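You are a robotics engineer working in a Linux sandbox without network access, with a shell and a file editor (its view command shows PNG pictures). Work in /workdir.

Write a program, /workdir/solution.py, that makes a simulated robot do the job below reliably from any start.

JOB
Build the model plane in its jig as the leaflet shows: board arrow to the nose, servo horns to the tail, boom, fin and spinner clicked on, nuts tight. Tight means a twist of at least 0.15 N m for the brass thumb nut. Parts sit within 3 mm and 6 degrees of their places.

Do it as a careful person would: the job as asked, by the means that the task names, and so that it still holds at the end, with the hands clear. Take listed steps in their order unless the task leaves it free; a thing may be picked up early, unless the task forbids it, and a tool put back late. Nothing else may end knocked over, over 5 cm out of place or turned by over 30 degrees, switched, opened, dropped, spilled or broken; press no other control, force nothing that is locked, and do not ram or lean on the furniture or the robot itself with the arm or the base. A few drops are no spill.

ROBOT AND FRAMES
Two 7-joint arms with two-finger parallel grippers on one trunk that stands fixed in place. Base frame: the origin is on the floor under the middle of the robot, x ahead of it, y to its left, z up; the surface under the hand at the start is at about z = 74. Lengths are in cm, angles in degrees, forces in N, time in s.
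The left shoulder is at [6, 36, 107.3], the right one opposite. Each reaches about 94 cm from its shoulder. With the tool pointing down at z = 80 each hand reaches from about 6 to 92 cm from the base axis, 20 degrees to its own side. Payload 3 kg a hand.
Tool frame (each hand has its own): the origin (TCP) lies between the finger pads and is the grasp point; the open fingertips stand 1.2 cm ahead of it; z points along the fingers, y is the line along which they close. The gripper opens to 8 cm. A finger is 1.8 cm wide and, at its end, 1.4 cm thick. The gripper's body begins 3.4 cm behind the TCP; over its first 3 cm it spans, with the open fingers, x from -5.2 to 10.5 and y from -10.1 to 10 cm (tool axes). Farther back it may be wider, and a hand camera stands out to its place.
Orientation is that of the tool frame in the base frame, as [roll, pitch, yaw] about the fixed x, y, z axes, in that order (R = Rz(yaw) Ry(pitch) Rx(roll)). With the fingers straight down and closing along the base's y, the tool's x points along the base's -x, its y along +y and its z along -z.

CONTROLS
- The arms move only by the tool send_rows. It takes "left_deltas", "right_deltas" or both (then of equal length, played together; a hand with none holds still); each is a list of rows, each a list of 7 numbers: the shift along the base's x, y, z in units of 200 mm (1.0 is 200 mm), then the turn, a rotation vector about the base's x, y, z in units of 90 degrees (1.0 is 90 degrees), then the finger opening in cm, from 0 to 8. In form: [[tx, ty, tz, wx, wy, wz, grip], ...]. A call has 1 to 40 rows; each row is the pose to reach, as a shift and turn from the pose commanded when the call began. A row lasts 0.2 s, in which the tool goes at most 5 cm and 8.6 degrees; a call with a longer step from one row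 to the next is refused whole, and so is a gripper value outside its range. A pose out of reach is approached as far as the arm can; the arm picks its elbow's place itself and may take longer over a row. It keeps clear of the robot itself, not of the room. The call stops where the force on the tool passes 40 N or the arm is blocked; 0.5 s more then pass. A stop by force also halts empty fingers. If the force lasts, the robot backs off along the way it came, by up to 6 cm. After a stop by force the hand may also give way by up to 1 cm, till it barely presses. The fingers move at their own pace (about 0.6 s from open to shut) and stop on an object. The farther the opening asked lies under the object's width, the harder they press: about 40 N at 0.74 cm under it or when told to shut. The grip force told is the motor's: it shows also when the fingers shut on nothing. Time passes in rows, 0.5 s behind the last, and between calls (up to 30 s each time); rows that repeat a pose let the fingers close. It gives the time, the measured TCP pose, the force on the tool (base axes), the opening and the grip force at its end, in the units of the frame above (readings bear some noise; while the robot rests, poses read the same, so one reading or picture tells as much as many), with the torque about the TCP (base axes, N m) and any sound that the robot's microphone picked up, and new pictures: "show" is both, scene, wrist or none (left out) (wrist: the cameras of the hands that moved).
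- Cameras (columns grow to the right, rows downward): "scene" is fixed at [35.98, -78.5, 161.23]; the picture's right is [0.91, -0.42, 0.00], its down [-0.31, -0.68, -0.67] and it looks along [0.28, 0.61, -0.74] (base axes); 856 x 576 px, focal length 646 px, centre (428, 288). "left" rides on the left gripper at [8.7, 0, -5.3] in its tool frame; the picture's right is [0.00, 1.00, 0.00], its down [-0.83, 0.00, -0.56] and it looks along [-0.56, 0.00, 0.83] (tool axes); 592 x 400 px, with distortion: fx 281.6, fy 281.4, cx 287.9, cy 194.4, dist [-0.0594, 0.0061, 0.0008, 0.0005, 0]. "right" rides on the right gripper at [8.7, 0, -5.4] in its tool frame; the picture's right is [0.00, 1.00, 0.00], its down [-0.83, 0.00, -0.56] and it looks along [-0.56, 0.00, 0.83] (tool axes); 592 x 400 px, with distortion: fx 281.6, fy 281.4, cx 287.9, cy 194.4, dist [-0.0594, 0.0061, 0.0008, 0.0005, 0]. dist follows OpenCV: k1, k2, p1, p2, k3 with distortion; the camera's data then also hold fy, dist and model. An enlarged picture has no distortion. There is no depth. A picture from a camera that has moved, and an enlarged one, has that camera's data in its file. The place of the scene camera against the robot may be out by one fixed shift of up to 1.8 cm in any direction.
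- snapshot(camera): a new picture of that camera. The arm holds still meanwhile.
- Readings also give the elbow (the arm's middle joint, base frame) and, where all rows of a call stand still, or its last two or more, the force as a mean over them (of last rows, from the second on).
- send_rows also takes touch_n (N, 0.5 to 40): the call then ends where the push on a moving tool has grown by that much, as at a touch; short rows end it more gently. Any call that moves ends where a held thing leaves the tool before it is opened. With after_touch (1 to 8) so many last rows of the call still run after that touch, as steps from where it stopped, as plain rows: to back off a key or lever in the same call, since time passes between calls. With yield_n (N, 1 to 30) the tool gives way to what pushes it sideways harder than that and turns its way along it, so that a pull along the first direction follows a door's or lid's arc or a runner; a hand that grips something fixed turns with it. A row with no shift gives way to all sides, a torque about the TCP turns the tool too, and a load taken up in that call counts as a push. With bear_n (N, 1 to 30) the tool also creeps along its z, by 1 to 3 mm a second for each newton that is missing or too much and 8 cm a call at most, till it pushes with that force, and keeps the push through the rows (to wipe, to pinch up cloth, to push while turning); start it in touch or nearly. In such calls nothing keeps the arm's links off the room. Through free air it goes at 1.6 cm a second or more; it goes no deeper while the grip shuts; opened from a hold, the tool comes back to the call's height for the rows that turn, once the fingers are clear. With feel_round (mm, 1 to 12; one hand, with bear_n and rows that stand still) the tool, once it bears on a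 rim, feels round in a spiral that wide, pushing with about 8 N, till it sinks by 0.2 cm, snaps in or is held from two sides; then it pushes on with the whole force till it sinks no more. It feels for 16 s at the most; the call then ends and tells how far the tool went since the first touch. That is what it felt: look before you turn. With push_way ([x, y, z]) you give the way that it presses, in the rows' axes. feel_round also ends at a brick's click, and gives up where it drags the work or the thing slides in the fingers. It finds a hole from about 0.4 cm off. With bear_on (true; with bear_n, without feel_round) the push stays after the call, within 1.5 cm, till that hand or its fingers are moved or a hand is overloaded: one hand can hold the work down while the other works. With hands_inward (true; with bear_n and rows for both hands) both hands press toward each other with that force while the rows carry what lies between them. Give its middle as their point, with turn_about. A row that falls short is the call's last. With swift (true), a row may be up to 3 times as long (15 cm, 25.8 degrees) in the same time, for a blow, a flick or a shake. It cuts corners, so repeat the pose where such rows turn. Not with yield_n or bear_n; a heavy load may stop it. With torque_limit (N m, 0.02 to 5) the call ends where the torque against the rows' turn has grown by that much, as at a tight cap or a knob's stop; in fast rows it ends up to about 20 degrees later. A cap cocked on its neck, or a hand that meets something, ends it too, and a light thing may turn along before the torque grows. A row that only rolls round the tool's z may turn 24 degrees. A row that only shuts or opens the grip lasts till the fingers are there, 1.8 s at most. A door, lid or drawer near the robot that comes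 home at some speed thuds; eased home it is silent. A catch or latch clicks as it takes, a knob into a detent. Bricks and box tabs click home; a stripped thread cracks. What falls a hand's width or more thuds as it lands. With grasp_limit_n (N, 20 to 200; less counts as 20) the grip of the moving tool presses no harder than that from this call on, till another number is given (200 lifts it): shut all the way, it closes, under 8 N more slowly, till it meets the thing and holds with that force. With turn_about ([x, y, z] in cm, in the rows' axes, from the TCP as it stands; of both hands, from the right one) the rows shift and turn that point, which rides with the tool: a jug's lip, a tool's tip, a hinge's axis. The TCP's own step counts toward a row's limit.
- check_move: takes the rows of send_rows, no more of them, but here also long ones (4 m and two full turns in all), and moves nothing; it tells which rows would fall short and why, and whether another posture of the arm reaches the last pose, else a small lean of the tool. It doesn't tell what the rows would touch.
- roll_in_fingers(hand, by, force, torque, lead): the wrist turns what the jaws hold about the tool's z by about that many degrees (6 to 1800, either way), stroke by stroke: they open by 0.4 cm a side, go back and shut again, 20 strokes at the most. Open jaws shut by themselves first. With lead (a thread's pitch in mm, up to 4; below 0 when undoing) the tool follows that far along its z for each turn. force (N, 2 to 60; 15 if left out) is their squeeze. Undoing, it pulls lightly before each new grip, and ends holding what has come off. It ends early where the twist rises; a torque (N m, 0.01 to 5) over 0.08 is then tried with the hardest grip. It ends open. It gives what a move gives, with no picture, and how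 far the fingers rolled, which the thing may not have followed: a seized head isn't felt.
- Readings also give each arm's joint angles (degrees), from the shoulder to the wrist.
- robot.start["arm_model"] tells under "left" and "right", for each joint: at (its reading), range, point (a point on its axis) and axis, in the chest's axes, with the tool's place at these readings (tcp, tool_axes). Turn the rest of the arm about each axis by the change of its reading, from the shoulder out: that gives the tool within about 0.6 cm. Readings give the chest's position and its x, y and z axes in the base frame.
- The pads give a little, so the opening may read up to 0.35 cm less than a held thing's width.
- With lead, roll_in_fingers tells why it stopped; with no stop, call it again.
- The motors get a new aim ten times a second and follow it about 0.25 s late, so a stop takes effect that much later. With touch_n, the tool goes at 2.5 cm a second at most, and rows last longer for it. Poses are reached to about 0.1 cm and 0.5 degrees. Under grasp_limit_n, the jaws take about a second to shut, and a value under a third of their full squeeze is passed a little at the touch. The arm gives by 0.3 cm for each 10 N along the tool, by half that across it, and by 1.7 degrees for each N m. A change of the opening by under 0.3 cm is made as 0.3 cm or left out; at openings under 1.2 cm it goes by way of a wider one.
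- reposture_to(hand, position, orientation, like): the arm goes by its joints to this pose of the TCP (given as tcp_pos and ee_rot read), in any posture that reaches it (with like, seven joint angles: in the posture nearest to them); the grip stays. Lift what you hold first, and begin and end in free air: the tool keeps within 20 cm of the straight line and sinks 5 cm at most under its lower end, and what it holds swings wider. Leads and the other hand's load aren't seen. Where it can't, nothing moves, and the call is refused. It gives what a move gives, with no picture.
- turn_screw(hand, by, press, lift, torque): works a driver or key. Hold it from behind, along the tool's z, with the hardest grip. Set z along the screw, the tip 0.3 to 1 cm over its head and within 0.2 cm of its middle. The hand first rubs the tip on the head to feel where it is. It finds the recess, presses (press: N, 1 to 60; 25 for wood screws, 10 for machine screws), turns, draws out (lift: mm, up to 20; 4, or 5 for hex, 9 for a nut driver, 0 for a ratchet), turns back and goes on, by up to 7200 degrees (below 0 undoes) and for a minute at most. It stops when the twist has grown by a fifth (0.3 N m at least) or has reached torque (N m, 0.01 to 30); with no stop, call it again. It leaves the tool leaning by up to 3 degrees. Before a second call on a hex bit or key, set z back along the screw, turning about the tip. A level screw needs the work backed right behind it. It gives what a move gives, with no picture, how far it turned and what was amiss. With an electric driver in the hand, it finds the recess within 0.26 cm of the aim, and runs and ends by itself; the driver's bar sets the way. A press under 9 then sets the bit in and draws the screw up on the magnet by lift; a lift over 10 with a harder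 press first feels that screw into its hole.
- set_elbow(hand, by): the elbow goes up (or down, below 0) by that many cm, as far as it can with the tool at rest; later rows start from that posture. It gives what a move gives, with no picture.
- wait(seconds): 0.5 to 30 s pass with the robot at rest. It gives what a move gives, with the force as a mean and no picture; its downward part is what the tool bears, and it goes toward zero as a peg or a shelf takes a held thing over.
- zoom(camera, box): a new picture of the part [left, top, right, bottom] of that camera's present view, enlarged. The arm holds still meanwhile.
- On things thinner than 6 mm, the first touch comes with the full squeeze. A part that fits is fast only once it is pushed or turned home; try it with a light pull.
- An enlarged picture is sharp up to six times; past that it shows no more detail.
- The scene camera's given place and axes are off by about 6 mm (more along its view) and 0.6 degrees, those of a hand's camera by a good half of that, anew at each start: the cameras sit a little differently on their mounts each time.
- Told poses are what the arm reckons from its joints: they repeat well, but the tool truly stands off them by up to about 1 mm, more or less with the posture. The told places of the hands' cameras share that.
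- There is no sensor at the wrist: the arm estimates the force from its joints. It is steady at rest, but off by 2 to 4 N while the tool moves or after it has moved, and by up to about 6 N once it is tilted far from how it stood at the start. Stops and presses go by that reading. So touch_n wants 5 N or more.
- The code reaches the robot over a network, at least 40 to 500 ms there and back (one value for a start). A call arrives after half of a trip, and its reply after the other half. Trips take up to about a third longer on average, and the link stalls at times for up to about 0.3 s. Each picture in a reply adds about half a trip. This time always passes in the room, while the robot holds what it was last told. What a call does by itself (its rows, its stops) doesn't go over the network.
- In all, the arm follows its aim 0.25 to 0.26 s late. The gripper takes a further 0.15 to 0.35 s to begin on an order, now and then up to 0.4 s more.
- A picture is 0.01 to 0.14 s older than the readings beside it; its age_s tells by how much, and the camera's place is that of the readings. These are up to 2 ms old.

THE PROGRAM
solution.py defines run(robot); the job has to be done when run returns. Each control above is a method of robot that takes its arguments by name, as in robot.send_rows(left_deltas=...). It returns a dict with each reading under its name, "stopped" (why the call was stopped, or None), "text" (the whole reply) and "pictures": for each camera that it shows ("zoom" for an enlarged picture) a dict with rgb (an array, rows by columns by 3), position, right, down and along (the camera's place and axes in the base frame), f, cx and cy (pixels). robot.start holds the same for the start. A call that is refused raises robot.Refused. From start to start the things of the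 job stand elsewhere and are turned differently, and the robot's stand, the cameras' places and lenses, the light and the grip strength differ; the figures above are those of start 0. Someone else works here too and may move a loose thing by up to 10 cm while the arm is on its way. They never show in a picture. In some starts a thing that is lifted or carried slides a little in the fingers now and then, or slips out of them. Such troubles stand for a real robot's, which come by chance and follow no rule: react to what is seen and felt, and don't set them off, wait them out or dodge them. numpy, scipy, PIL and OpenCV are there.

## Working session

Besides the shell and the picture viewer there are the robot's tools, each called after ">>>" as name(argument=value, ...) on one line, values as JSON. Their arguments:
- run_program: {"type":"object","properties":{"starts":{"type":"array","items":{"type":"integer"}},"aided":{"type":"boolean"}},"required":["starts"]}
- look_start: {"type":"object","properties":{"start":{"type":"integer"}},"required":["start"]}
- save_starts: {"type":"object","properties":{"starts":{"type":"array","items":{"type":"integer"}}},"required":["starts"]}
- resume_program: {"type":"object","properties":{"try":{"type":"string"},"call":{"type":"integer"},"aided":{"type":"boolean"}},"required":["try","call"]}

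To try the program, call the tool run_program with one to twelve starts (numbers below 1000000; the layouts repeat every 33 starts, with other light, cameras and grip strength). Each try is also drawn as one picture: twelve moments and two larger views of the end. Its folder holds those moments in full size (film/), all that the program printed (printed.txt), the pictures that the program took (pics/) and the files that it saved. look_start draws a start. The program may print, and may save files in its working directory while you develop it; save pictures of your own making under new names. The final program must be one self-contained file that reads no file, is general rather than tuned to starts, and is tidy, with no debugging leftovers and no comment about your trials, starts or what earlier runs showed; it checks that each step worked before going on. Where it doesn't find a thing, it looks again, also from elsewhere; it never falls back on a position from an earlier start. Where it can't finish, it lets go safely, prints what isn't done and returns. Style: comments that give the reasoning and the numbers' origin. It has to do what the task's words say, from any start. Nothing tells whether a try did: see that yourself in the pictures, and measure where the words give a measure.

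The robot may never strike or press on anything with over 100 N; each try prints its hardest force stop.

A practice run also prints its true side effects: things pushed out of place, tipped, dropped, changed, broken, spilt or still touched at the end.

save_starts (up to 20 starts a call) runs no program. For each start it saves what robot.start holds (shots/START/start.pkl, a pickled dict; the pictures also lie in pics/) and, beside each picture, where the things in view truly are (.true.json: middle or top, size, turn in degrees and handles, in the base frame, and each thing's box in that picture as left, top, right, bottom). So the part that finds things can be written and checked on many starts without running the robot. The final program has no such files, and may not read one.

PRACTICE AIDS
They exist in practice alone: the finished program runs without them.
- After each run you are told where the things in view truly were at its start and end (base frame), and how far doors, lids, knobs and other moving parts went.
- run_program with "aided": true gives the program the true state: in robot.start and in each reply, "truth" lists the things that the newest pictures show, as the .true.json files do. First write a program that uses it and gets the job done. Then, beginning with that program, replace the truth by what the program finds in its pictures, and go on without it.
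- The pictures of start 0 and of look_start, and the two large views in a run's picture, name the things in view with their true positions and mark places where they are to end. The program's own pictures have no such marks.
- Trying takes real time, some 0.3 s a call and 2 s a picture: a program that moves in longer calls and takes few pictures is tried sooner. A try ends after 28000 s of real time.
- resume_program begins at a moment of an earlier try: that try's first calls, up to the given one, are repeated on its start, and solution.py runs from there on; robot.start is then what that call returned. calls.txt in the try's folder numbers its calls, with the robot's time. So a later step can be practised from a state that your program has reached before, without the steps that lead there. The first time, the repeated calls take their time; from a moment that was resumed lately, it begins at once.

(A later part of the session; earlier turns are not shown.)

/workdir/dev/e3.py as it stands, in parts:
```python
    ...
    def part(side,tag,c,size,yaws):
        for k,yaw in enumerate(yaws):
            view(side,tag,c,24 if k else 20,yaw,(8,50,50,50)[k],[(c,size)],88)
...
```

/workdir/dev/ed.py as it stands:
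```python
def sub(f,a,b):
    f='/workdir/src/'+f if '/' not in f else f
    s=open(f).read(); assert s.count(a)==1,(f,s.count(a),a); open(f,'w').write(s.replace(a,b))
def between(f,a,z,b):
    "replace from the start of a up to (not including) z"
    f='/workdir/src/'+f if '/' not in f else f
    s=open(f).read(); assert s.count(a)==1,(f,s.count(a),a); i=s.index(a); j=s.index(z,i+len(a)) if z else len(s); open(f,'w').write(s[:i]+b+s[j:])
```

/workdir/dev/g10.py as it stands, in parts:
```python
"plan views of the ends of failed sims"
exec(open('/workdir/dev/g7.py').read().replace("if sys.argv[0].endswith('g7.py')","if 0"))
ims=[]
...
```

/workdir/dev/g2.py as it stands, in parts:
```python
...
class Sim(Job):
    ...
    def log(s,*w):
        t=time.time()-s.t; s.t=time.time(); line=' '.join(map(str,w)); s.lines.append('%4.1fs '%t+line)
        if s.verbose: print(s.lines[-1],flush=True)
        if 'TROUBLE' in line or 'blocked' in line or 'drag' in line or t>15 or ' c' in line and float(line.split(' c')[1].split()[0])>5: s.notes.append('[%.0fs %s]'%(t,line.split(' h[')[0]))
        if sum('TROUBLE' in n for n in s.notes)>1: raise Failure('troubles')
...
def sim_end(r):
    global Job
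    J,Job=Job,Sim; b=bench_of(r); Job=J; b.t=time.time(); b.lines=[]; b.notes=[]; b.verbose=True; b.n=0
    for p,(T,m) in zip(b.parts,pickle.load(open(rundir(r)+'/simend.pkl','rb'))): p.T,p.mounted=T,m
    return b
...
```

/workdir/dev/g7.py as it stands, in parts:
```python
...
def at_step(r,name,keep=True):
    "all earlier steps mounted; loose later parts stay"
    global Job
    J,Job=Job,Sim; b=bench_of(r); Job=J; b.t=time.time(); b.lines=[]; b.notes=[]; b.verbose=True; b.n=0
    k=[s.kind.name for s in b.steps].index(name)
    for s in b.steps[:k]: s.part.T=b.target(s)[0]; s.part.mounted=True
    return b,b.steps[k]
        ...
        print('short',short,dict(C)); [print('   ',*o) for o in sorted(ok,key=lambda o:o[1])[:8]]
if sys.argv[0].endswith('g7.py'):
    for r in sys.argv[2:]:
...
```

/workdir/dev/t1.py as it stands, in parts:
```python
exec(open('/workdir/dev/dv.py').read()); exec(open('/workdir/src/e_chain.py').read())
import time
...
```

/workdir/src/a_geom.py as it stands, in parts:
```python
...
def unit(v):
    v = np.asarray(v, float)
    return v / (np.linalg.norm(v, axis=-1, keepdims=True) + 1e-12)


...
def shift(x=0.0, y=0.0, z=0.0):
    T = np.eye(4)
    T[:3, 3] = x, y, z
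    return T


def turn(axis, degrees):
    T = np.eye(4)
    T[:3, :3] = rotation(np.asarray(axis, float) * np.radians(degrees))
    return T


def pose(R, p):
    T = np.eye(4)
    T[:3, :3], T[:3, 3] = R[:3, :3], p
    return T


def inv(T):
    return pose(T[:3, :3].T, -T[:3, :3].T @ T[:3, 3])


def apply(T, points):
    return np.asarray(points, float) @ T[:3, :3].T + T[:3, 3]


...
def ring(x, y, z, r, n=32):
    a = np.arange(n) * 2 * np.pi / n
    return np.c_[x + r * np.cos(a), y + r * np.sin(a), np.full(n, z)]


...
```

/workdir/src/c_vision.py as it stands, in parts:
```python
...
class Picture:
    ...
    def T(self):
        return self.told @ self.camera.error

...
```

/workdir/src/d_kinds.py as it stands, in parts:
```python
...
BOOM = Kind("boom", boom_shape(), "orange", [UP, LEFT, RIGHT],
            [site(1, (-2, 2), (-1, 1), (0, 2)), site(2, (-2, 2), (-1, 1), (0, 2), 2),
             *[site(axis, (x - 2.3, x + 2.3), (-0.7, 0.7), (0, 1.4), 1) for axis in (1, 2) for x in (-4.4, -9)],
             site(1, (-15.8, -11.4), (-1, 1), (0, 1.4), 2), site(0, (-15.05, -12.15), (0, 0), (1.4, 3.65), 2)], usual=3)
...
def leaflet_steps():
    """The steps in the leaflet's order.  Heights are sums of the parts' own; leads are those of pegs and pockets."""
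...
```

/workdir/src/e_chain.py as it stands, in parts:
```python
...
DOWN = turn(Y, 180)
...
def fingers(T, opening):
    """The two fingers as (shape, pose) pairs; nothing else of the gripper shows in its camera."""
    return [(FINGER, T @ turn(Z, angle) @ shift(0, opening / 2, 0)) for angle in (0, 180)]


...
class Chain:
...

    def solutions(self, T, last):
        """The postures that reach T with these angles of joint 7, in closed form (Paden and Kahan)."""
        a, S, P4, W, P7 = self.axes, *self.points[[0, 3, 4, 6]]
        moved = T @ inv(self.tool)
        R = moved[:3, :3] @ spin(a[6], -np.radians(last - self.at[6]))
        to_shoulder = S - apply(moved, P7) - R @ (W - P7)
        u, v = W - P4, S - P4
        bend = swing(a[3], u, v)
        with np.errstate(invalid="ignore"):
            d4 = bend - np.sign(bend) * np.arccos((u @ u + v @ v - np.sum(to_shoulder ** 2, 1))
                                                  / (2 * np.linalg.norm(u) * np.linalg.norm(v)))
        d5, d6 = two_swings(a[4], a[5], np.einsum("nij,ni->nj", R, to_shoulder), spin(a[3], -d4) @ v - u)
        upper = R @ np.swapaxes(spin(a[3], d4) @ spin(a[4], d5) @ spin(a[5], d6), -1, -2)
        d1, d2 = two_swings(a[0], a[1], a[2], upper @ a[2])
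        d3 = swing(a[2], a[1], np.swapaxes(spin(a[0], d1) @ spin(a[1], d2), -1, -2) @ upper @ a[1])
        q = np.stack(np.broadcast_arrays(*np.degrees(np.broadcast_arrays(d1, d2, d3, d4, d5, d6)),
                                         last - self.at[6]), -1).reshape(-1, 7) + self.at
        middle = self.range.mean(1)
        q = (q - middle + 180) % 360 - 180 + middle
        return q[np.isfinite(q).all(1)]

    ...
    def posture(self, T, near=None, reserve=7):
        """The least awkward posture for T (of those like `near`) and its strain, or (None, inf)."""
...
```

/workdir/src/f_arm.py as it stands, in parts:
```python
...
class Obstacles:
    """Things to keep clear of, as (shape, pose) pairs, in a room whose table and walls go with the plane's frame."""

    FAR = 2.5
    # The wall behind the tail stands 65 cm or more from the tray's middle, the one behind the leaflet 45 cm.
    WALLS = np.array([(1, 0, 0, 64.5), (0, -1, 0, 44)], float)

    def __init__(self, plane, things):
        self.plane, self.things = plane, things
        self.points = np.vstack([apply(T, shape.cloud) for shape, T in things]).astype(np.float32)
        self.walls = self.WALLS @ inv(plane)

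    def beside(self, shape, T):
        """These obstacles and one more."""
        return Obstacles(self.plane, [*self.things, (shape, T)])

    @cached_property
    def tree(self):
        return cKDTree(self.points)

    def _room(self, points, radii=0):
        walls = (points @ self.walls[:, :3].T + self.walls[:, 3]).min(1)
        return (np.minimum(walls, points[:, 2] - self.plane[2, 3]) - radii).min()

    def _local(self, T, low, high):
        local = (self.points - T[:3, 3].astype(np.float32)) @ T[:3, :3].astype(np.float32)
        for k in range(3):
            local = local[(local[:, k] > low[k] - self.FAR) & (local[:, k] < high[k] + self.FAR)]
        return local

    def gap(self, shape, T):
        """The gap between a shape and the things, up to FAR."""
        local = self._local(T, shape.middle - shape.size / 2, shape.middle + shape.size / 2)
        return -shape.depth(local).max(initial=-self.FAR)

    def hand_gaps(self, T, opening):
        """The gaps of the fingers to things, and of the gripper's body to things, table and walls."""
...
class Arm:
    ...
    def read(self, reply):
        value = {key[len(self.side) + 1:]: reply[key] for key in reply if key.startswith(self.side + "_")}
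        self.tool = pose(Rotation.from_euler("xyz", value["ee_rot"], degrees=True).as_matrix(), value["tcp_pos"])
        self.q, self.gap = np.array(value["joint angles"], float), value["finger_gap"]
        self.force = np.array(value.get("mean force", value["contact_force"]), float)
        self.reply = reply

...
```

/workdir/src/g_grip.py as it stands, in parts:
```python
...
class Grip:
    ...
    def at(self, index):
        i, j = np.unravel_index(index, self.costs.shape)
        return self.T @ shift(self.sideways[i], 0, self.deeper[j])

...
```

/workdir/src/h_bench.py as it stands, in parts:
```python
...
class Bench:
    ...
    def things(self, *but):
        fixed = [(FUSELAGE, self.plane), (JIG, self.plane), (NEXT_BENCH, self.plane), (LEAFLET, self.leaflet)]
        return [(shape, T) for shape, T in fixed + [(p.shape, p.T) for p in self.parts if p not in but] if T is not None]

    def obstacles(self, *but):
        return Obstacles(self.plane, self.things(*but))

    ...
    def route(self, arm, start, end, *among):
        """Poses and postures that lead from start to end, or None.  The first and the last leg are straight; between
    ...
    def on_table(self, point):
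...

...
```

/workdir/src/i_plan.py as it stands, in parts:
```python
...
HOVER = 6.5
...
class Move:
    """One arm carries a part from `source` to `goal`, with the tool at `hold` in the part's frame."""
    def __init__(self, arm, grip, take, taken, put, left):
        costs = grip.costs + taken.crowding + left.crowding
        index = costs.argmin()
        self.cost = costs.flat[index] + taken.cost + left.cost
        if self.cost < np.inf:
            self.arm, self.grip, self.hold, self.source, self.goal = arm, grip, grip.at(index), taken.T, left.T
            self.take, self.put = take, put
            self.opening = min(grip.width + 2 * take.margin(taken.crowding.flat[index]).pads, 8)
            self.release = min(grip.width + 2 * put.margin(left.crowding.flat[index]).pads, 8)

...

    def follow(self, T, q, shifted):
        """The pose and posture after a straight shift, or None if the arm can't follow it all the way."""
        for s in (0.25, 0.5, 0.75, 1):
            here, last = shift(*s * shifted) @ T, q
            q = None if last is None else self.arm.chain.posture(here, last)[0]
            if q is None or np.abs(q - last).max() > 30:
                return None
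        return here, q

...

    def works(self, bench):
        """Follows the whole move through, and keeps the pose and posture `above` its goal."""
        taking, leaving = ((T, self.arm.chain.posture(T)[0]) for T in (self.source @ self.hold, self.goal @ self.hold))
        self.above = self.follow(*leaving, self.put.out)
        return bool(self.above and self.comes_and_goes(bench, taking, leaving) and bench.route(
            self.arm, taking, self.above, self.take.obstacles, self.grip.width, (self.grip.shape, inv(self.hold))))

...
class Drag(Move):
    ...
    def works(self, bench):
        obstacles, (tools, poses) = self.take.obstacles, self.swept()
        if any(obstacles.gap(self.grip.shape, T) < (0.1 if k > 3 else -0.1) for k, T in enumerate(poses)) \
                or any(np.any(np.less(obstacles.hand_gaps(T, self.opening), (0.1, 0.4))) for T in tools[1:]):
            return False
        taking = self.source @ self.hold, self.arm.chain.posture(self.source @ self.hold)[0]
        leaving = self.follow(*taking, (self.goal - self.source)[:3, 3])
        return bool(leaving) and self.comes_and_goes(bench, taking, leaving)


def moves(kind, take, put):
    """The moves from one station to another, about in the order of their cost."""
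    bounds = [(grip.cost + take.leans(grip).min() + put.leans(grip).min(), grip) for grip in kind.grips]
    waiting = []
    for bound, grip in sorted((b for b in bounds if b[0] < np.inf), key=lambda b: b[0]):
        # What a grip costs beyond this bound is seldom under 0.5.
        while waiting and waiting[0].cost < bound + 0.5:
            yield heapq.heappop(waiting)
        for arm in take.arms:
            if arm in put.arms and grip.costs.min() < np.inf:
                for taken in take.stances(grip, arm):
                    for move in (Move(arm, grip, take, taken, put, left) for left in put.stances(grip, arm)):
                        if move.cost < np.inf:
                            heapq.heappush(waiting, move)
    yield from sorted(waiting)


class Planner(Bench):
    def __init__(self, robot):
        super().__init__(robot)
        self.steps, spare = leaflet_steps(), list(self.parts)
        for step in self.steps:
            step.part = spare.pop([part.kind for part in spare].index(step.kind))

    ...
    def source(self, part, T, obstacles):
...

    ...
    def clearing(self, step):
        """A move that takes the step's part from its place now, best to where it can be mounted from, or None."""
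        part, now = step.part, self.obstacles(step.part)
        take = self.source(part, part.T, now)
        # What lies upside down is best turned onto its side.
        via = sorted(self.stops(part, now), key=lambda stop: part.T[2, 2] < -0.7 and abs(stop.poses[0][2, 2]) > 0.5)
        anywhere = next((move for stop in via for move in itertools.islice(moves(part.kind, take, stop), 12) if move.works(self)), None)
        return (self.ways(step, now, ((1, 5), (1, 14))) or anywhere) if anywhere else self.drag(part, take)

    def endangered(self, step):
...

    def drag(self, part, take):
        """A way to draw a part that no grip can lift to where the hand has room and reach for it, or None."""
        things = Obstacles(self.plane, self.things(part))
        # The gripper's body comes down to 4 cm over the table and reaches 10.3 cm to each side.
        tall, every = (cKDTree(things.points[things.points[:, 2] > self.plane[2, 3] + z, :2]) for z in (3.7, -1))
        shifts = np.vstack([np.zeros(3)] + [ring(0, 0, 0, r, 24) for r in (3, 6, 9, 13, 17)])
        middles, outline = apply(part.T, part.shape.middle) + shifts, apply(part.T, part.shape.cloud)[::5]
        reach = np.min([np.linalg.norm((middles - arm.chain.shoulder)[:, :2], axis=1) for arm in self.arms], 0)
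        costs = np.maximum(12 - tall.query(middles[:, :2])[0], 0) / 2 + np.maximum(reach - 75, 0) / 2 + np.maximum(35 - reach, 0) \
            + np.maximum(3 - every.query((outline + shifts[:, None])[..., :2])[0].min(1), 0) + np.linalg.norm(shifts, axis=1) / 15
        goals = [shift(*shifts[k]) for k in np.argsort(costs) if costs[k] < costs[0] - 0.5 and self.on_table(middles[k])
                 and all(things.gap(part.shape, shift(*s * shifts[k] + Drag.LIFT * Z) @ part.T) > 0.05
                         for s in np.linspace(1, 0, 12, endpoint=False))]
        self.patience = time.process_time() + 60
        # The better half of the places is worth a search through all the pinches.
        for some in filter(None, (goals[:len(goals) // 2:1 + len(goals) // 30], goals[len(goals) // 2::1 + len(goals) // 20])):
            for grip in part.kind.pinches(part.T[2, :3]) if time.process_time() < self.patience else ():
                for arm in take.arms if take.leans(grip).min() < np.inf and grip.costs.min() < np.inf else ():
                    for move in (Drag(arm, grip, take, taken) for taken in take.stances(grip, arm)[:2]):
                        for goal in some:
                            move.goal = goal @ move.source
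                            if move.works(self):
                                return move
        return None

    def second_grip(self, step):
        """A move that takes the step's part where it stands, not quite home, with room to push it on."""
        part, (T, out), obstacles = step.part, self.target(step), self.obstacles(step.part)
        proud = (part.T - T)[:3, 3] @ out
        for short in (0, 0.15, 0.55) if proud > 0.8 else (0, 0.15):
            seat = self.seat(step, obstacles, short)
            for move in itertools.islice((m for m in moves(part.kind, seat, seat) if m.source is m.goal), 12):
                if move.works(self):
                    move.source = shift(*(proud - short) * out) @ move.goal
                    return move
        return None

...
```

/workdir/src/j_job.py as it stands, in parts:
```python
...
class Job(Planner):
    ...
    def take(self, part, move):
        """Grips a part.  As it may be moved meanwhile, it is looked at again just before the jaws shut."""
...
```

View /workdir/view/a.png

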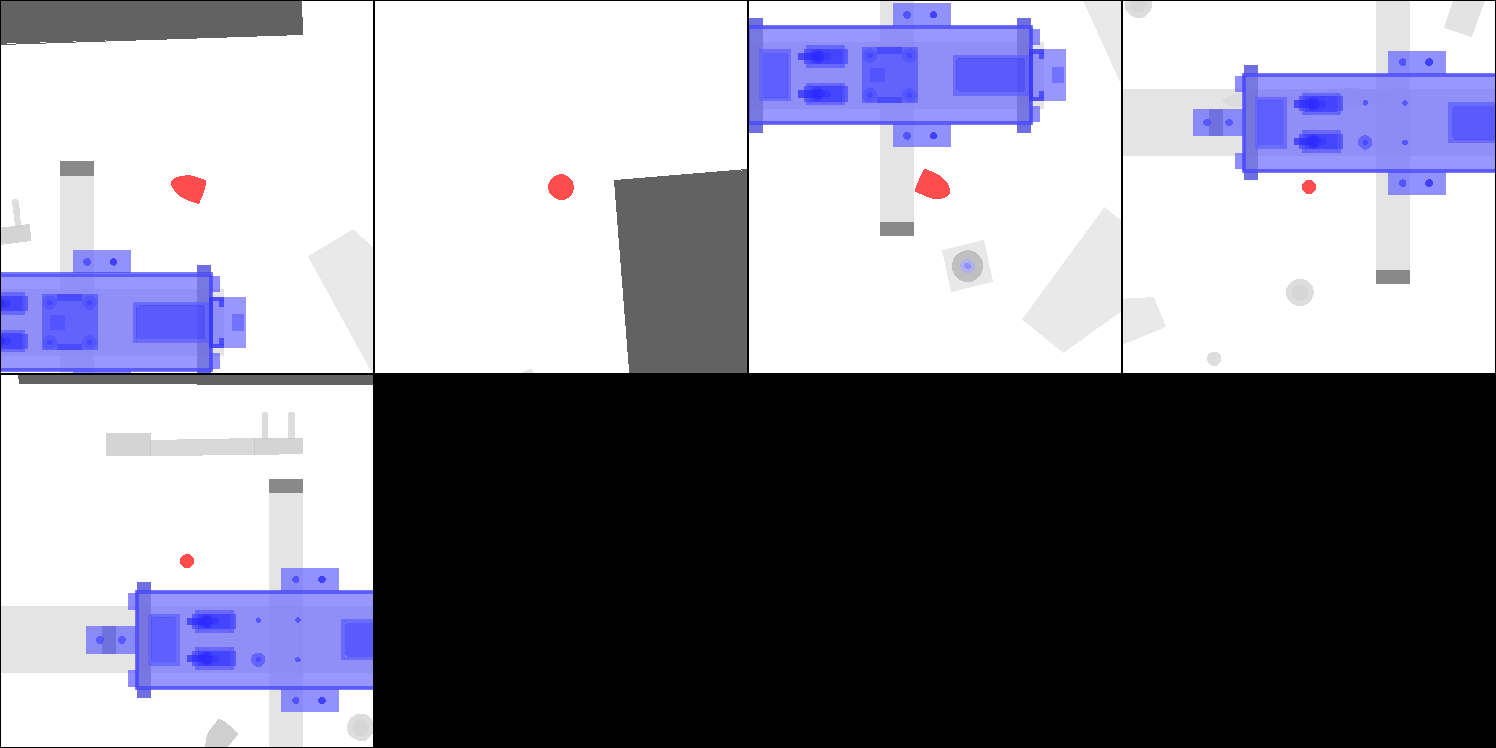

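```bash
cd /workdir && python - <<'EOF'
exec(open('dev/ed.py').read())
sub('e_chain.py','''    def solutions(self, T, last):''','''    def slack(self, T):
        """How much farther from the shoulder the wrist could be, with the tool at T."""
        shoulder, elbow, wrist = self.points[[0, 3, 4]]
        (x, y, z), (u, v, w) = apply(inv(T), shoulder), apply(inv(self.tool), wrist)
        return np.linalg.norm(elbow - shoulder) + np.linalg.norm(wrist - elbow) - np.hypot(np.hypot(x, y) - np.hypot(u, v), z - w)

    def solutions(self, T, last):''')
sub('f_arm.py','''    FAR = 2.5
''','')
sub('f_arm.py','''    def __init__(self, plane, things):
        self.plane, self.things = plane, things
''','''    def __init__(self, plane, things, far=2.5):
        self.plane, self.things, self.far = plane, things, far
''')
s=open('src/f_arm.py').read().replace('self.FAR','self.far').replace('up to FAR','up to `far`'); open('src/f_arm.py','w').write(s)
sub('f_arm.py','return Obstacles(self.plane, [*self.things, (shape, T)])','return Obstacles(self.plane, [*self.things, (shape, T)], self.far)')
sub('f_arm.py','''    @cached_property
    def tree(self):''','''    def around(self, point, radius):
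        """Leaves out, for speed, what lies farther from that point."""
        self.points = self.points[np.linalg.norm(self.points - point, axis=1) < radius]
        return self

    @cached_property
    def tree(self):''')

sub('i_plan.py','''            self.take, self.put = take, put
''','''            self.take, self.put, self.shape, self.site = take, put, grip.shape, grip.T[:3, 3]
''')
between('i_plan.py','    def follow(self','    def works(self, bench):\n        """Follows','''    def follow(self, T, q, shifted, reserve=7):
        """The pose and posture after a straight shift, or None if the arm can't follow it all the way."""
        for s in (0.25, 0.5, 0.75, 1):
            here, last = shift(*s * shifted) @ T, q
            q = None if last is None else self.arm.chain.posture(here, last, reserve)[0]
            if q is None or np.abs(q - last).max() > 30:
                return None
        return here, q

    def comes_and_goes(self, bench, taking, leaving):
        """Whether the empty hand gets to the part, by way of its `hover`, and away from it afterwards."""
        arm, parked = self.arm, (self.arm.parking, self.arm.parked)
        self.hover, back = (self.follow(T, q, -cm * T[:3, 2], 2) for (T, q), cm in ((taking, HOVER), (leaving, HOVER / 2)))
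        return bool(self.hover and back
                    and bench.route(arm, parked, self.hover, self.take.obstacles.beside(self.shape, self.source), 8)
                    and bench.route(arm, back, parked, self.put.obstacles.beside(self.shape, self.goal), self.release))

''')
sub('i_plan.py','''def moves(kind, take, put):''','''class Push(Drag):
    """A finger pushes a part along the table with one of its four sides.  With the jaws open, most of the gripper's
    body stands to one side of that finger, so this works in corners where no grip does.

    Its `numbers` are the tool's yaw, pitch and roll, the finger's place along the tool's y, how high the tips stay
    over the table, and the length of the push."""

    LOW, HIGH = np.array([(-180, -35, -30, -4, 0.2, 2.5), (180, 52, 30, 4, 1.0, 17)])

    def __init__(self, arm, part, take, side, numbers):
        self.arm, self.shape, self.source, self.take, self.put = arm, part.shape, part.T, take, take
        self.side, self.numbers, self.site = side, numbers, part.shape.middle
        yaw, pitch, roll, offset, lift, length = numbers
        R = turn(Z, yaw) @ turn(X, roll) @ turn(Y, pitch) @ DOWN
        self.opening = self.release = 2 * abs(offset)
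        self.way = unit(apply(R, side) * (1, 1, 0))
        self.goal = shift(*length * self.way) @ part.T
        # Coordinates along the push, across it and up from the table under the part's middle.
        frame = pose(np.c_[self.way, np.cross(Z, self.way), Z], np.r_[apply(part.T, self.site)[:2], take.bench.plane[2, 3]])
        body = apply(inv(frame) @ part.T, part.shape.cloud)
        pusher, other = (apply(T, shape.cloud) @ frame[:3, :3] for shape, T in fingers(R, self.opening)[::1 if offset > 0 else -1])
        z = lift - min(pusher[:, 2].min(), other[:, 2].min())
        body = body[np.abs(body[:, 1]) < 1]
        self.overlap = body[:, 2].max(initial=0) - pusher[:, 2].min() - z
        face = pusher[pusher[:, 2] < pusher[:, 2].min() + np.clip(self.overlap, 0.3, 1.5)]
        place = (body[:, 0].min(initial=0) - 0.45 - face[:, 0].max(), -face[:, 1].mean(), z)
        self.hold = inv(part.T) @ pose(R, apply(frame, place))
        # A side that slants may tip the part or ride up on it.
        self.cost = (apply(R, side)[2] / 0.45) ** 2 + (pitch / 50) ** 2 + (roll / 30) ** 2 + lift + length / 12

    def margins(self, empty, full):
        """The room to spare at places along the way, among obstacles without the part and with it."""
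        start, way = self.source @ self.hold, (self.goal - self.source)[:3, 3]
        yield self.overlap - 0.35
        for along, back in ((0, 0), (1, 0), (0.5, 0), (0, 2), (0.25, 0), (0.75, 0), (0, 4), (0, HOVER), (1, 2), (1, 4)):
            tool = shift(*along * way) @ start @ shift(0, 0, -back)
            yield self.arm.chain.slack(tool) + 0.2
            yield min(np.add((empty if along else full).hand_gaps(tool, self.opening), (0.1, -0.1)))

    def works(self, bench):
        start, way = self.source @ self.hold, (self.goal - self.source)[:3, 3]
        taking = start, self.arm.chain.posture(start, reserve=2)[0]
        leaving = self.follow(*taking, way, 2)
        return bool(leaving) and self.comes_and_goes(bench, taking, leaving) and all(
            min(self.take.obstacles.hand_gaps(tool, self.opening)) > 0.1 for tool in self.swept()[0])

    def swept(self):
        way = (self.goal - self.source)[:3, 3]
        poses = [shift(*s * way) @ self.source for s in np.linspace(0, 1, 2 + int(np.linalg.norm(way)))]
        return [T @ self.hold for T in poses] + Move.swept(self)[0], poses


class Places:
    """How awkward it would be to take a part that was shifted over the table, and how far it can slide each way."""

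    def __init__(self, bench, part):
        self.bench, self.middle, things = bench, apply(part.T, part.shape.middle), bench.obstacles(part)
        self.outline = apply(part.T, part.shape.cloud)[::5, :2]
        # The gripper's body comes down to 4 cm over the table and reaches 10.3 cm to each side.
        self.tall, self.every = (cKDTree(things.points[things.points[:, 2] > bench.plane[2, 3] + z, :2]) for z in (3.7, -1))
        things.around(self.middle, 20 + part.shape.radius)
        least = min(things.gap(part.shape, part.T) - 0.03, 0.1)
        self.free = [next((cm - 0.5 for cm in np.arange(0.5, 18, 0.5) if not bench.on_table(self.middle + cm * way)
                           or things.gap(part.shape, shift(*cm * way) @ part.T) < least), 18) for way in ring(0, 0, 0, 1, 72)]
        self.here = self.cost(np.zeros(3))

    def cost(self, way):
        reach = min(np.linalg.norm((self.middle + way - arm.chain.shoulder)[:2]) for arm in self.bench.arms)
        return max(12 - self.tall.query((self.middle + way)[:2])[0], 0) / 2 + max(reach - 75, 0) / 2 + max(35 - reach, 0) \\
            + max(3 - self.every.query(self.outline + way[:2], distance_upper_bound=3)[0].min(), 0)

    def gain(self, way):
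        """How much better the place at the end of that shift is; nothing if the part can't slide there."""
        free = self.free[round(np.degrees(np.arctan2(way[1], way[0])) / 5) % 72]
        return self.here - self.cost(way) if np.linalg.norm(way) <= free else 0


def moves(kind, take, put):''')
between('i_plan.py','    def drag(self, part, take):','        self.patience = time.process_time() + 60','''    def drag(self, part, take, places):
        """A way to draw a part that no grip can lift to where the hand has room and reach for it, or None."""
        ways = np.vstack([ring(0, 0, 0, r, 24) for r in (3, 6, 9, 13, 17)])
        gains = np.array([places.gain(way) - np.linalg.norm(way) / 15 for way in ways])
        goals = [shift(*ways[k]) for k in np.argsort(-gains) if gains[k] > 0.5]
''')
sub('i_plan.py','''    def second_grip(self, step):''','''    def push(self, part, take, places):
        """A way to push a part to a better place, or None.  The room for it is often a narrow one among six numbers,
        so many tries are strewn over their ranges, and then the better ones are varied in ever finer steps."""
        empty = Obstacles(self.plane, take.obstacles.things, 0.8).around(places.middle, 36)
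        full, random = empty.beside(part.shape, part.T).around(places.middle, 24), np.random.default_rng(0)

        def rated(push, bar=-np.inf):
            gain = places.gain((push.goal - push.source)[:3, 3])
            base, least = min(gain, 5) - push.cost if gain > 0.6 else -np.inf, 0.6
            for margin in push.margins(empty, full) if base > -np.inf else ():
                least = min(least, margin)
                if base + 12 * least < bar:
                    break
            return base + 12 * least, least, push

        span, tries = Push.HIGH - Push.LOW, []
        for arm, side in itertools.product(take.arms, (X, -X, Y, -Y)):
            tries += heapq.nlargest(8, (rated(Push(arm, part, take, side, Push.LOW + span * random.random(6)), -30)
                                        for _ in range(700)), key=lambda t: t[0])
        for keep, step in ((40, 0.12), (24, 0.06), (14, 0.03), (10, 0.015)):
            tries = heapq.nlargest(keep, (t for t in tries if t[0] > -np.inf), key=lambda t: t[0])
            for k, _ in itertools.product(range(len(tries)), range(70)):
                merit, _, push = tries[k]
                varied = push.numbers + span * step * (0.4, 1, 1, 1.5, 1.5, 1.5) * random.normal(size=6) * (random.random(6) < 0.6)
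                varied[1:] = np.clip(varied, Push.LOW, Push.HIGH)[1:]
                tries[k] = max(tries[k], rated(Push(push.arm, part, take, push.side, varied), merit), key=lambda t: t[0])
        self.log("  pushes", [(round(m, 1), round(l, 2)) for m, l, _ in sorted(tries, key=lambda t: -t[0])[:5]])
        return next((push for _, least, push in sorted(tries, key=lambda t: -t[0]) if least > 0.2 and push.works(self)), None)

    def second_grip(self, step):''')
sub('i_plan.py','''        return (self.ways(step, now, ((1, 5), (1, 14))) or anywhere) if anywhere else self.drag(part, take)
''','''        if anywhere:
            return self.ways(step, now, ((1, 5), (1, 14))) or anywhere
        places = Places(self, part)
        return self.drag(part, take, places) or self.push(part, take, places)
''')
s=open('src/i_plan.py').read().replace('obstacles.gap(self.grip.shape, T)','obstacles.gap(self.shape, T)').replace('(self.grip.shape, inv(self.hold))','(self.shape, inv(self.hold))'); open('src/i_plan.py','w').write(s)
EOF
cat > dev/p1.py <<'EOF'
exec(open('/workdir/dev/g7.py').read().replace("if sys.argv[0].endswith('g7.py')","if 0"))
for a in sys.argv[1:]:
    r,name=a.split(':'); k=int(name[-1]) if name[-1].isdigit() else 0; name=name.rstrip('0123')
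    b=sim_end(r); b.log=print; part=[s.part for s in b.steps if s.kind.name.startswith(name) and not s.part.mounted][k]
    t=time.time(); pl=Places(b,part); take=b.source(part,part.T,b.obstacles(part)); t1=time.time(); p=b.push(part,take,pl)
    print(a,'%.0f+%.0fs'%(t1-t,time.time()-t1),'here %.1f'%pl.here,p and (p.arm.side,p.side,p.numbers,apply(inv(b.plane),p.source[:3,3])[:2],apply(inv(b.plane),p.goal[:3,3])[:2],round(pl.gain((p.goal-p.source)[:3,3]),1)),flush=True)
EOF
(python dev/p1.py 032_start47:spinner 032_start51:spinner 032_start50:spacer 032_start53:spacer 031_start38:propeller > /tmp/a.txt 2>&1 &  python dev/p1.py 031_start42:spacer 031_start43:spacer 018_start3:spacer 031_start39:thumb1 > /tmp/b.txt 2>&1; wait); cat /tmp/a.txt /tmp/b.txt | sed 's/np.float64//g; s/array//g'
```

```text
  pushes [((8.6), 0.6), ((8.6), 0.6), ((8.5), 0.6), ((8.5), 0.6), ((8.5), 0.6)]
032_start47:spinner 1+8s here 2.4 ('right', ([0., 1., 0.]), ([200.82,  -0.03,  -3.11,  -4.  ,   0.2 ,   8.91]), ([12.03, 11.87]), ([20.36, 15.03]), 2.4)
  pushes [((9.7), 0.6), ((9.5), (0.58)), ((8.9), (0.52)), ((8.7), (0.52)), ((8.5), (0.49))]
032_start51:spinner 0+13s here 6.8 ('right', ([-0., -1., -0.]), ([-18.37,  -8.06,   6.86,   4.  ,   0.21,   3.47]), ([ 2.81, -9.59]), ([  6.1 , -10.69]), (3.2))
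  pushes [((4.6), (0.45)), ((4.2), (0.38)), ((4.2), (0.37)), ((3.9), (0.06)), ((3.9), (0.06))]
032_start50:spacer 0+20s here 7.5 ('right', ([0., 1., 0.]), ([167.51,  48.84,  -3.15,   3.97,   0.5 ,   2.84]), ([-6.92, -5.85]), ([-4.14, -6.46]), (0.9))
  pushes [((9.4), (0.55)), ((9.3), (0.54)), ((7.4), (0.53)), ((6.7), (0.48)), ((5.4), (0.44))]
032_start53:spacer 0+16s here 5.5 ('left', ([0., 1., 0.]), ([-11.29,  19.78,   2.2 ,  -3.87,   0.39,  14.47]), ([-8.28,  7.18]), ([-22.47,  10.02]), (4.6))
  pushes [((7.6), (0.45)), ((7.4), (0.45)), ((7.4), (0.45)), ((7.4), (0.44)), ((7.3), (0.43))]
031_start38:propeller 0+7s here 6.2 ('left', ([-0., -1., -0.]), ([159.05,   2.41,  -0.94,   2.85,   0.2 ,   8.12]), ([-8.72, 12.62]), ([-16.31,  15.52]), (3.1))
  pushes [((2.4), (0.23)), ((2.1), (0.21)), ((1.8), (0.16)), ((1.6), (0.05)), ((0.2), (0.07))]
031_start42:spacer 0+12s here 10.3 ('right', ([0., 1., 0.]), ([ 28.6 , -22.23, -27.11,   3.66,   0.72,   6.19]), ([-3.3 , 19.63]), ([-8.74, 16.66]), (2.9))
  pushes [((8.8), (0.57)), ((8.8), (0.56)), ((8.6), (0.5)), ((8.1), (0.55)), ((7.7), (0.6))]
031_start43:spacer 0+22s here 6.8 ('left', ([-0., -1., -0.]), ([-180.24,   22.26,   -1.89,    4.  ,    0.2 ,   15.68]), ([-8.01, -6.37]), ([-23.69,  -6.29]), (3.7))
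  pushes [((2.3), (0.4)), ((1.0), (-0.01)), ((-0.5), (-0.03)), ((-1.9), (-0.14)), ((-1.9), (-0.12))]
018_start3:spacer 0+8s here 4.9 None
  pushes [((4.7), (0.16)), ((4.7), (0.16)), ((4.7), (0.17)), ((4.7), (0.16)), ((4.5), (0.18))]
031_start39:thumb1 0+10s here 8.1 None
```

```bash
cd /workdir && python - <<'EOF'
exec(open('dev/ed.py').read())
between('i_plan.py','class Push(Drag):','def moves(kind','''class Push(Drag):
    """A finger pushes a part along the table with one of its four sides.  With the jaws open, most of the gripper's
    body stands to one side of that finger, so this works in corners where no grip does.  Where even that finds no
    room, or no reach, a long part in the hand serves as a `stick`: that is its shape and its pose in the tool.

    The `numbers` are the tool's yaw, pitch and roll, the finger's place along the tool's y, how high the tip stays
    over the table and how far beside the part's middle, and the length of the push."""

    LOW, HIGH = np.array([(-180, -35, -30, -4, 0.2, -0.4, 2.5), (180, 52, 30, 4, 1.0, 0.4, 17)])

    def __init__(self, arm, part, take, stick, side, numbers):
        self.arm, self.shape, self.source, self.take, self.put = arm, part.shape, part.T, take, take
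        self.stick, self.side, self.numbers, self.site = stick, side, numbers, part.shape.middle
        yaw, pitch, roll, offset, lift, beside, length = numbers
        R = turn(Z, yaw) @ turn(X, roll) @ turn(Y, pitch) @ DOWN
        self.opening = self.release = arm.gap if stick else 2 * abs(offset)
        self.way = unit(apply(R, side) * (1, 1, 0))
        self.goal = shift(*length * self.way) @ part.T
        # Coordinates along the push, across it and up from the table under the part's middle.
        frame = pose(np.c_[self.way, np.cross(Z, self.way), Z], np.r_[apply(part.T, self.site)[:2], take.bench.plane[2, 3]])
        body = apply(inv(frame) @ part.T, part.shape.cloud)
        body = body[np.abs(body[:, 1]) < 1]
        tips = [(stick[0], R @ stick[1])] * bool(stick) + fingers(R, self.opening)[::1 if offset > 0 else -1]
        tips = [apply(T, shape.cloud) @ frame[:3, :3] for shape, T in tips]
        z, lowest = lift - min(tip[:, 2].min() for tip in tips), tips[0][:, 2].min()
        self.overlap = body[:, 2].max(initial=0) - lowest - z
        face = tips[0][tips[0][:, 2] < lowest + np.clip(self.overlap, 0.3, 1.5)]
        # A stick's far end is known less well than a finger, and one that lies nearly level has no end to push with.
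        place = (body[:, 0].min(initial=0) - (0.8 if stick else 0.45) - face[:, 0].max(), beside - face[:, 1].mean(), z)
        self.hold = inv(part.T) @ pose(R, apply(frame, place))
        # A side that slants may tip the part or ride up on it.
        self.cost = (apply(R, side)[2] / 0.45) ** 2 + (pitch / 50) ** 2 + (roll / 30) ** 2 + lift + abs(beside) + length / 12 \\
            + max(np.ptp(face[:, :2], axis=0).max() - 4, 0) + 5 * max(0.35 - lift, 0) * bool(stick)

    def room(self, obstacles, tool):
        gaps = np.add(obstacles.hand_gaps(tool, self.opening), (0.1, -0.1))
        return min(*gaps, obstacles.gap(self.stick[0], tool @ self.stick[1]) - 0.1) if self.stick else min(gaps)

    def margins(self, empty, full):
        """The room to spare at places along the way, among obstacles without the part and with it."""
        start, way = self.source @ self.hold, (self.goal - self.source)[:3, 3]
        yield self.overlap - 0.2
        for along, back in ((0, 0), (1, 0), (0.5, 0), (0, 2), (0.25, 0), (0.75, 0), (0, 4), (0, HOVER), (1, 2), (1, 4)):
            tool = shift(*along * way) @ start @ shift(0, 0, -back)
            yield self.arm.chain.slack(tool) + 0.1
            yield self.room(empty if along else full, tool)

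    def swept(self):
        way = (self.goal - self.source)[:3, 3]
        poses = [shift(*s * way) @ self.source for s in np.linspace(0, 1, 2 + int(2 * np.linalg.norm(way)))]
        return [T @ self.hold for T in poses] + Move.swept(self)[0], poses

    def works(self, bench):
        start, way = self.source @ self.hold, (self.goal - self.source)[:3, 3]
        taking = start, self.arm.chain.posture(start, reserve=2)[0]
        leaving = self.follow(*taking, way, 2)
        return bool(leaving) and all(self.room(self.take.obstacles, tool) > 0.1 for tool in self.swept()[0]) \\
            and self.comes_and_goes(bench, taking, leaving)


class Places:
    """How awkward it would be to take a part that was shifted over the table, and how far it can slide each way."""

    def __init__(self, bench, part):
        self.bench, self.middle, things = bench, apply(part.T, part.shape.middle), bench.obstacles(part)
        self.outline = apply(part.T, part.shape.cloud)[::5, :2]
        things.around(self.middle, 32 + part.shape.radius)
        # The gripper's body comes down to 4 cm over the table and reaches 10.3 cm to each side.
        self.tall, self.every = (np.unique(np.round(2 * things.points[things.points[:, 2] > bench.plane[2, 3] + z, :2]), axis=0) / 2
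                                 for z in (3.7, -1))
        self.every, least = cKDTree(self.every), min(things.gap(part.shape, part.T) - 0.03, 0.1)
        self.free = [next((cm - 0.5 for cm in np.arange(0.5, 18, 0.5) if not bench.on_table(self.middle + cm * way)
                           or things.gap(part.shape, shift(*cm * way) @ part.T) < least), 18) for way in ring(0, 0, 0, 1, 72)]
        self.here = self.cost(np.zeros(3))

    def cost(self, way):
        reach = min(np.linalg.norm((self.middle + way - arm.chain.shoulder)[:2]) for arm in self.bench.arms)
        (x, y), narrow = (self.tall - (self.middle + way)[:2]).T, np.zeros(6)
        # How far tall things reach into a circle of 12 cm, along each of six lines through its middle.
        np.maximum.at(narrow, (np.degrees(np.arctan2(y, x)) // 30 % 6).astype(int), 12 - np.hypot(x, y))
        return narrow.max() / 4 + narrow.mean() / 2 + max(reach - 75, 0) / 2 + max(35 - reach, 0) \\
            + max(3 - self.every.query(self.outline + way[:2], distance_upper_bound=3)[0].min(), 0) / 2

    def gain(self, way):
        """How much better the place at the end of that shift is; nothing if the part can't slide there."""
        free = self.free[round(np.degrees(np.arctan2(way[1], way[0])) / 5) % 72]
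        return self.here - self.cost(way) if np.linalg.norm(way) <= free else 0


''')
between('i_plan.py','    def push(self, part, take, places):','    def second_grip(','''    def push(self, part, arms, wanted, stick=None):
        """A way to push a part to a better place with the `wanted` room to spare, or None.  That room is often a narrow
        one among seven numbers: many tries are strewn over their ranges, then the better ones are varied ever less."""
        places, random = Places(self, part), np.random.default_rng(self.troubles)
        take = self.source(part, part.T, self.obstacles(part))
        empty = Obstacles(self.plane, take.obstacles.things, 0.8).around(places.middle, 45 if stick else 36)
        full = empty.beside(part.shape, part.T).around(places.middle, 35 if stick else 24)

        def rated(push, bar):
            gain = places.gain((push.goal - push.source)[:3, 3])
            base, least = min(gain, 5) - push.cost if gain > 0.2 * places.here else -np.inf, 0.6
            for margin in push.margins(empty, full) if base > -np.inf else ():
                least = min(least, margin)
                if base + 12 * least < bar:
                    break
            return base + 12 * least, least, push

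        span, tries = Push.HIGH - Push.LOW, []
        for arm, side in itertools.product(arms, (X, -X, Y, -Y)):
            tries += heapq.nlargest(8, (rated(Push(arm, part, take, stick, side, Push.LOW + span * random.random(7)), -25)
                                        for _ in range(1000)), key=lambda t: t[0])
        for keep, step in ((48, 0.12), (28, 0.06), (16, 0.03), (12, 0.015)):
            tries = heapq.nlargest(keep, (t for t in tries if t[0] > -np.inf), key=lambda t: t[0])
            for k, _ in itertools.product(range(len(tries)), range(90)):
                merit, _, push = tries[k]
                varied = push.numbers + span * step * (0.4, 1, 1, 2, 2, 3, 2) * random.normal(size=7) * (random.random(7) < 0.5)
                varied[1:] = np.clip(varied, Push.LOW, Push.HIGH)[1:]
                tries[k] = max(tries[k], rated(Push(push.arm, part, take, stick, push.side, varied), merit), key=lambda t: t[0])
        self.log("  pushes", [(round(m, 1), round(l, 2)) for m, l, _ in sorted(tries, key=lambda t: -t[0])[:5]])
        return next((push for _, least, push in sorted(tries, key=lambda t: -t[0]) if least > wanted and push.works(self)), None)

''')
sub('i_plan.py','''        places = Places(self, part)
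        return self.drag(part, take, places) or self.push(part, take, places)
''','''        return self.drag(part, take) or self.push(part, take.arms, 0.2)
''')
sub('i_plan.py','def drag(self, part, take, places):','def drag(self, part, take):')
sub('i_plan.py','''        ways = np.vstack([ring(0, 0, 0, r, 24) for r in (3, 6, 9, 13, 17)])
''','''        places, ways = Places(self, part), np.vstack([ring(0, 0, 0, r, 24) for r in (3, 6, 9, 13, 17)])
''')
sub('i_plan.py','        self.steps, spare = leaflet_steps(), list(self.parts)','        self.steps, self.troubles, spare = leaflet_steps(), 0, list(self.parts)')
EOF
cat > dev/p1.py <<'EOF'
exec(open('/workdir/dev/g7.py').read().replace("if sys.argv[0].endswith('g7.py')","if 0"))
for a in sys.argv[2:]:
    r,name=a.split(':'); k=int(name[-1]) if name[-1].isdigit() else 0; name=name.rstrip('0123')
    b=sim_end(r); b.log=print; part=[s.part for s in b.steps if s.kind.name.startswith(name) and not s.part.mounted][k]
    stick=None
    if sys.argv[1]!='-':
        for arm in b.arms: arm.gap=2
        # boom held at its tail, the front block ahead
        stick=(BOOM.shape, turn(Y,-50)@turn(X,180)@turn(Z,0)@shift(13.6,0,-1.2)); 
    t=time.time(); pl=Places(b,part); t1=time.time(); p=b.push(part,b.arms,.2,stick)
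    print(a,'%.0f+%.0fs'%(t1-t,time.time()-t1),'here %.1f'%pl.here,p and (p.arm.side,p.side,p.numbers,apply(inv(b.plane),p.source[:3,3])[:2],apply(inv(b.plane),p.goal[:3,3])[:2],round(pl.gain((p.goal-p.source)[:3,3]),1)),flush=True)
EOF
C="032_start50:spacer 031_start42:spacer 018_start3:spacer 031_start39:thumb1"
(python dev/p1.py - $C > /tmp/a.txt 2>&1 &  python dev/p1.py s $C > /tmp/b.txt 2>&1; wait); cat /tmp/a.txt /tmp/b.txt | sed 's/np.float64//g; s/array//g'
```

```text
Traceback (most recent call last):
  File "/workdir/dev/p1.py", line 10, in <module>
    t=time.time(); pl=Places(b,part); t1=time.time(); p=b.push(part,b.arms,.2,stick)
                                                        ~~~~~~^^^^^^^^^^^^^^^^^^^^^^
  File "/workdir/src/i_plan.py", line 393, in push
    tries += heapq.nlargest(8, (rated(Push(arm, part, take, stick, side, Push.LOW + span * random.random(7)), -25)
             ~~~~~~~~~~~~~~^^^^^^^^^^^^^^^^^^^^^^^^^^^^^^^^^^^^^^^^^^^^^^^^^^^^^^^^^^^^^^^^^^^^^^^^^^^^^^^^^^^^^^^
  File "/workdir/src/i_plan.py", line 393, in <genexpr>
    tries += heapq.nlargest(8, (rated(Push(arm, part, take, stick, side, Push.LOW + span * random.random(7)), -25)
                                      ~~~~^^^^^^^^^^^^^^^^^^^^^^^^^^^^^^^^^^^^^^^^^^^^^^^^^^^^^^^^^^^^^^^^^^
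  File "/workdir/src/i_plan.py", line 156, in __init__
    tips = [(stick[0], R @ stick[1])] * bool(stick) + fingers(R, self.opening)[::1 if offset > 0 else -1]
             ~~~~~^^^
TypeError: 'NoneType' object is not subscriptable
  pushes [((10.6), 0.6), ((10.6), 0.6), ((10.6), 0.6), ((10.6), 0.6), ((10.6), 0.6)]
032_start50:spacer 0+27s here 8.6 ('right', ([-1., -0., -0.]), ([104.76,   0.35, -15.79,   4.  ,   0.35,   0.09,  10.17]), ([-6.92, -5.85]), ([-16.76,  -8.43]), (5.1))
  pushes [((10.6), 0.6), ((10.6), 0.6), ((10.6), 0.6), ((10.5), 0.6), ((10.5), (0.6))]
031_start42:spacer 0+17s here 10.5 ('right', ([-1., -0., -0.]), ([-108.96,   -1.39,    5.44,    2.93,    0.39,   -0.06,   12.68]), ([-3.3 , 19.63]), ([ 8.69, 15.5 ]), (4.9))
  pushes [((9.8), 0.6), ((9.8), 0.6), ((9.8), 0.6), ((9.8), 0.6), ((9.8), 0.6)]
018_start3:spacer 0+18s here 6.2 ('left', ([-1., -0., -0.]), ([94.  , -2.74, -3.87, -3.06,  0.37,  0.01, 15.82]), ([-6.99,  8.55]), ([-22.77,   7.38]), (4.3))
  pushes [((5.3), (0.3)), ((5.1), (0.29)), ((5.0), (0.3)), ((5.0), (0.29)), ((4.8), (0.28))]
031_start39:thumb1 0+24s here 7.3 None
```

```bash
cd /workdir && python - <<'EOF'
exec(open('dev/ed.py').read())
sub('i_plan.py','tips = [(stick[0], R @ stick[1])] * bool(stick) + fingers(','tips = ([(stick[0], R @ stick[1])] if stick else []) + fingers(')
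EOF
(python dev/p1.py - 032_start50:spacer 031_start42:spacer 031_start43:spacer > /tmp/a.txt 2>&1 &  python dev/p1.py - 018_start3:spacer 031_start39:thumb1 032_start51:spinner > /tmp/b.txt 2>&1; wait); cat /tmp/a.txt /tmp/b.txt | sed 's/np.float64//g; s/array//g'
```

```text
  pushes [((6.6), (0.45)), ((5.0), (0.25)), ((4.9), (0.42)), ((4.8), (0.13)), ((4.8), (0.39))]
032_start50:spacer 1+22s here 8.6 ('left', ([-0., -1., -0.]), ([-175.87,   40.95,   17.75,   -1.26,    0.55,    0.34,   17.  ]), ([-6.92, -5.85]), ([-23.87,  -7.08]), (5.8))
  pushes [((8.5), (0.43)), ((8.3), (0.42)), ((7.8), (0.41)), ((7.4), (0.37)), ((2.7), (0.21))]
031_start42:spacer 0+20s here 10.5 ('right', ([-0., -1., -0.]), ([-153.66,   22.48,    1.47,    3.74,    0.43,    0.11,    9.68]), ([-3.3 , 19.63]), ([-11.97,  15.33]), (5.0))
  pushes [((10.3), (0.56)), ((10.2), (0.58)), ((10.0), (0.57)), ((9.8), (0.55)), ((9.8), (0.55))]
031_start43:spacer 0+23s here 8.2 ('left', ([-0., -1., -0.]), ([-174.52,   22.05,   -1.56,    4.  ,    0.35,    0.  ,   10.17]), ([-8.01, -6.37]), ([-18.14,  -7.33]), (5.0))
  pushes [((3.5), (0.35)), ((3.5), (0.12)), ((3.2), (0.2)), ((3.1), (0.1)), ((2.7), (0.06))]
018_start3:spacer 1+20s here 6.2 ('left', ([-0., -1., -0.]), ([-180.  ,  -13.32,   30.  ,   -2.7 ,    0.71,   -0.32,   15.86]), ([-6.99,  8.55]), ([-22.85,   8.53]), (3.9))
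  pushes [((4.6), (0.24)), ((4.6), (0.23)), ((4.6), (0.25)), ((4.5), (0.24)), ((4.4), (0.23))]
031_start39:thumb1 0+20s here 7.3 ('left', ([0., 1., 0.]), ([-161.24,   13.06,   -2.45,   -3.77,    0.48,    0.14,    2.5 ]), ([ 3.51, 11.71]), ([ 5.88, 12.51]), (2.7))
  pushes [((9.1), 0.6), ((9.0), 0.6), ((9.0), (0.6)), ((9.0), (0.58)), ((8.8), (0.57))]
032_start51:spinner 0+17s here 6.2 ('right', ([-0., -1., -0.]), ([-16.1 , -10.41,   2.95,   3.91,   0.98,   0.12,   9.65]), ([ 2.81, -9.59]), ([ 12.08, -12.28]), (3.8))
```

```bash
cd /workdir && cat > dev/p2.py <<'EOF'
exec(open('/workdir/dev/g7.py').read().replace("if sys.argv[0].endswith('g7.py')","if 0"))
s=int(sys.argv[1]); b,step=at_step('018_start3','spacer'); b.log=lambda *a: L.append(a[1][0]) 
for p in b.parts:
    if not p.mounted: p.T=None
for x,y in [(-4,6),(-1.6,6),(3,6),(6,6),(10,6),(-4,8.5),(-1.6,8.5),(3,8.5),(6,8.5),(-1.6,12),(3,12),(-10,6)]:
    step.part.T=b.plane@shift(x,s*y,0); L=[]; p=b.push(step.part,b.arms,.2)
    print((x,s*y),L[0],p and apply(inv(b.plane),p.goal[:3,3])[:2],end='; ',flush=True)
EOF
(python dev/p2.py 1 > /tmp/a.txt 2>&1 &  python dev/p2.py -1 > /tmp/b.txt 2>&1; wait); cat /tmp/a.txt <(echo) /tmp/b.txt | sed 's/np.float64//g; s/array//g; s/[()]//g'
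```

```text
-4, 6 0.2, -0.03 None; -1.6, 6 -4.7, -0.6 None; 3, 6 -4.4, -0.61 None; 6, 6 -2.4, -0.44 None; 10, 6 2.6, 0.09 None; -4, 8.5 2.9, 0.34 None; -1.6, 8.5 2.9, 0.28 [-5.28  8.36]; 3, 8.5 3.7, 0.08 None; 6, 8.5 8.8, 0.46 [18.41 10.42]; -1.6, 12 7.8, 0.33 [-10.13  12.71]; 3, 12 6.8, 0.25 [10.76 15.69]; -10, 6 7.1, 0.48 [-19.01   6.74]; 
-4, -6 6.9, 0.36 [-18.5   -6.08]; -1.6, -6 5.0, 0.23 [-18.56  -6.36]; 3, -6 5.3, 0.24 None; 6, -6 6.2, 0.25 [16.21 -6.28]; 10, -6 6.9, 0.31 [17.96 -6.03]; -4, -8.5 9.4, 0.55 [-20.87 -10.58]; -1.6, -8.5 6.7, 0.34 [-17.82 -10.18]; 3, -8.5 6.8, 0.31 [ 15.39 -10.95]; 6, -8.5 10.1, 0.55 [ 16.8  -10.24]; -1.6, -12 7.0, 0.26 [ -8.46 -12.96]; 3, -12 7.0, 0.25 [ 10.72 -14.44]; -10, -6 10.2, 0.58 [-17.96  -7.77]; 
```

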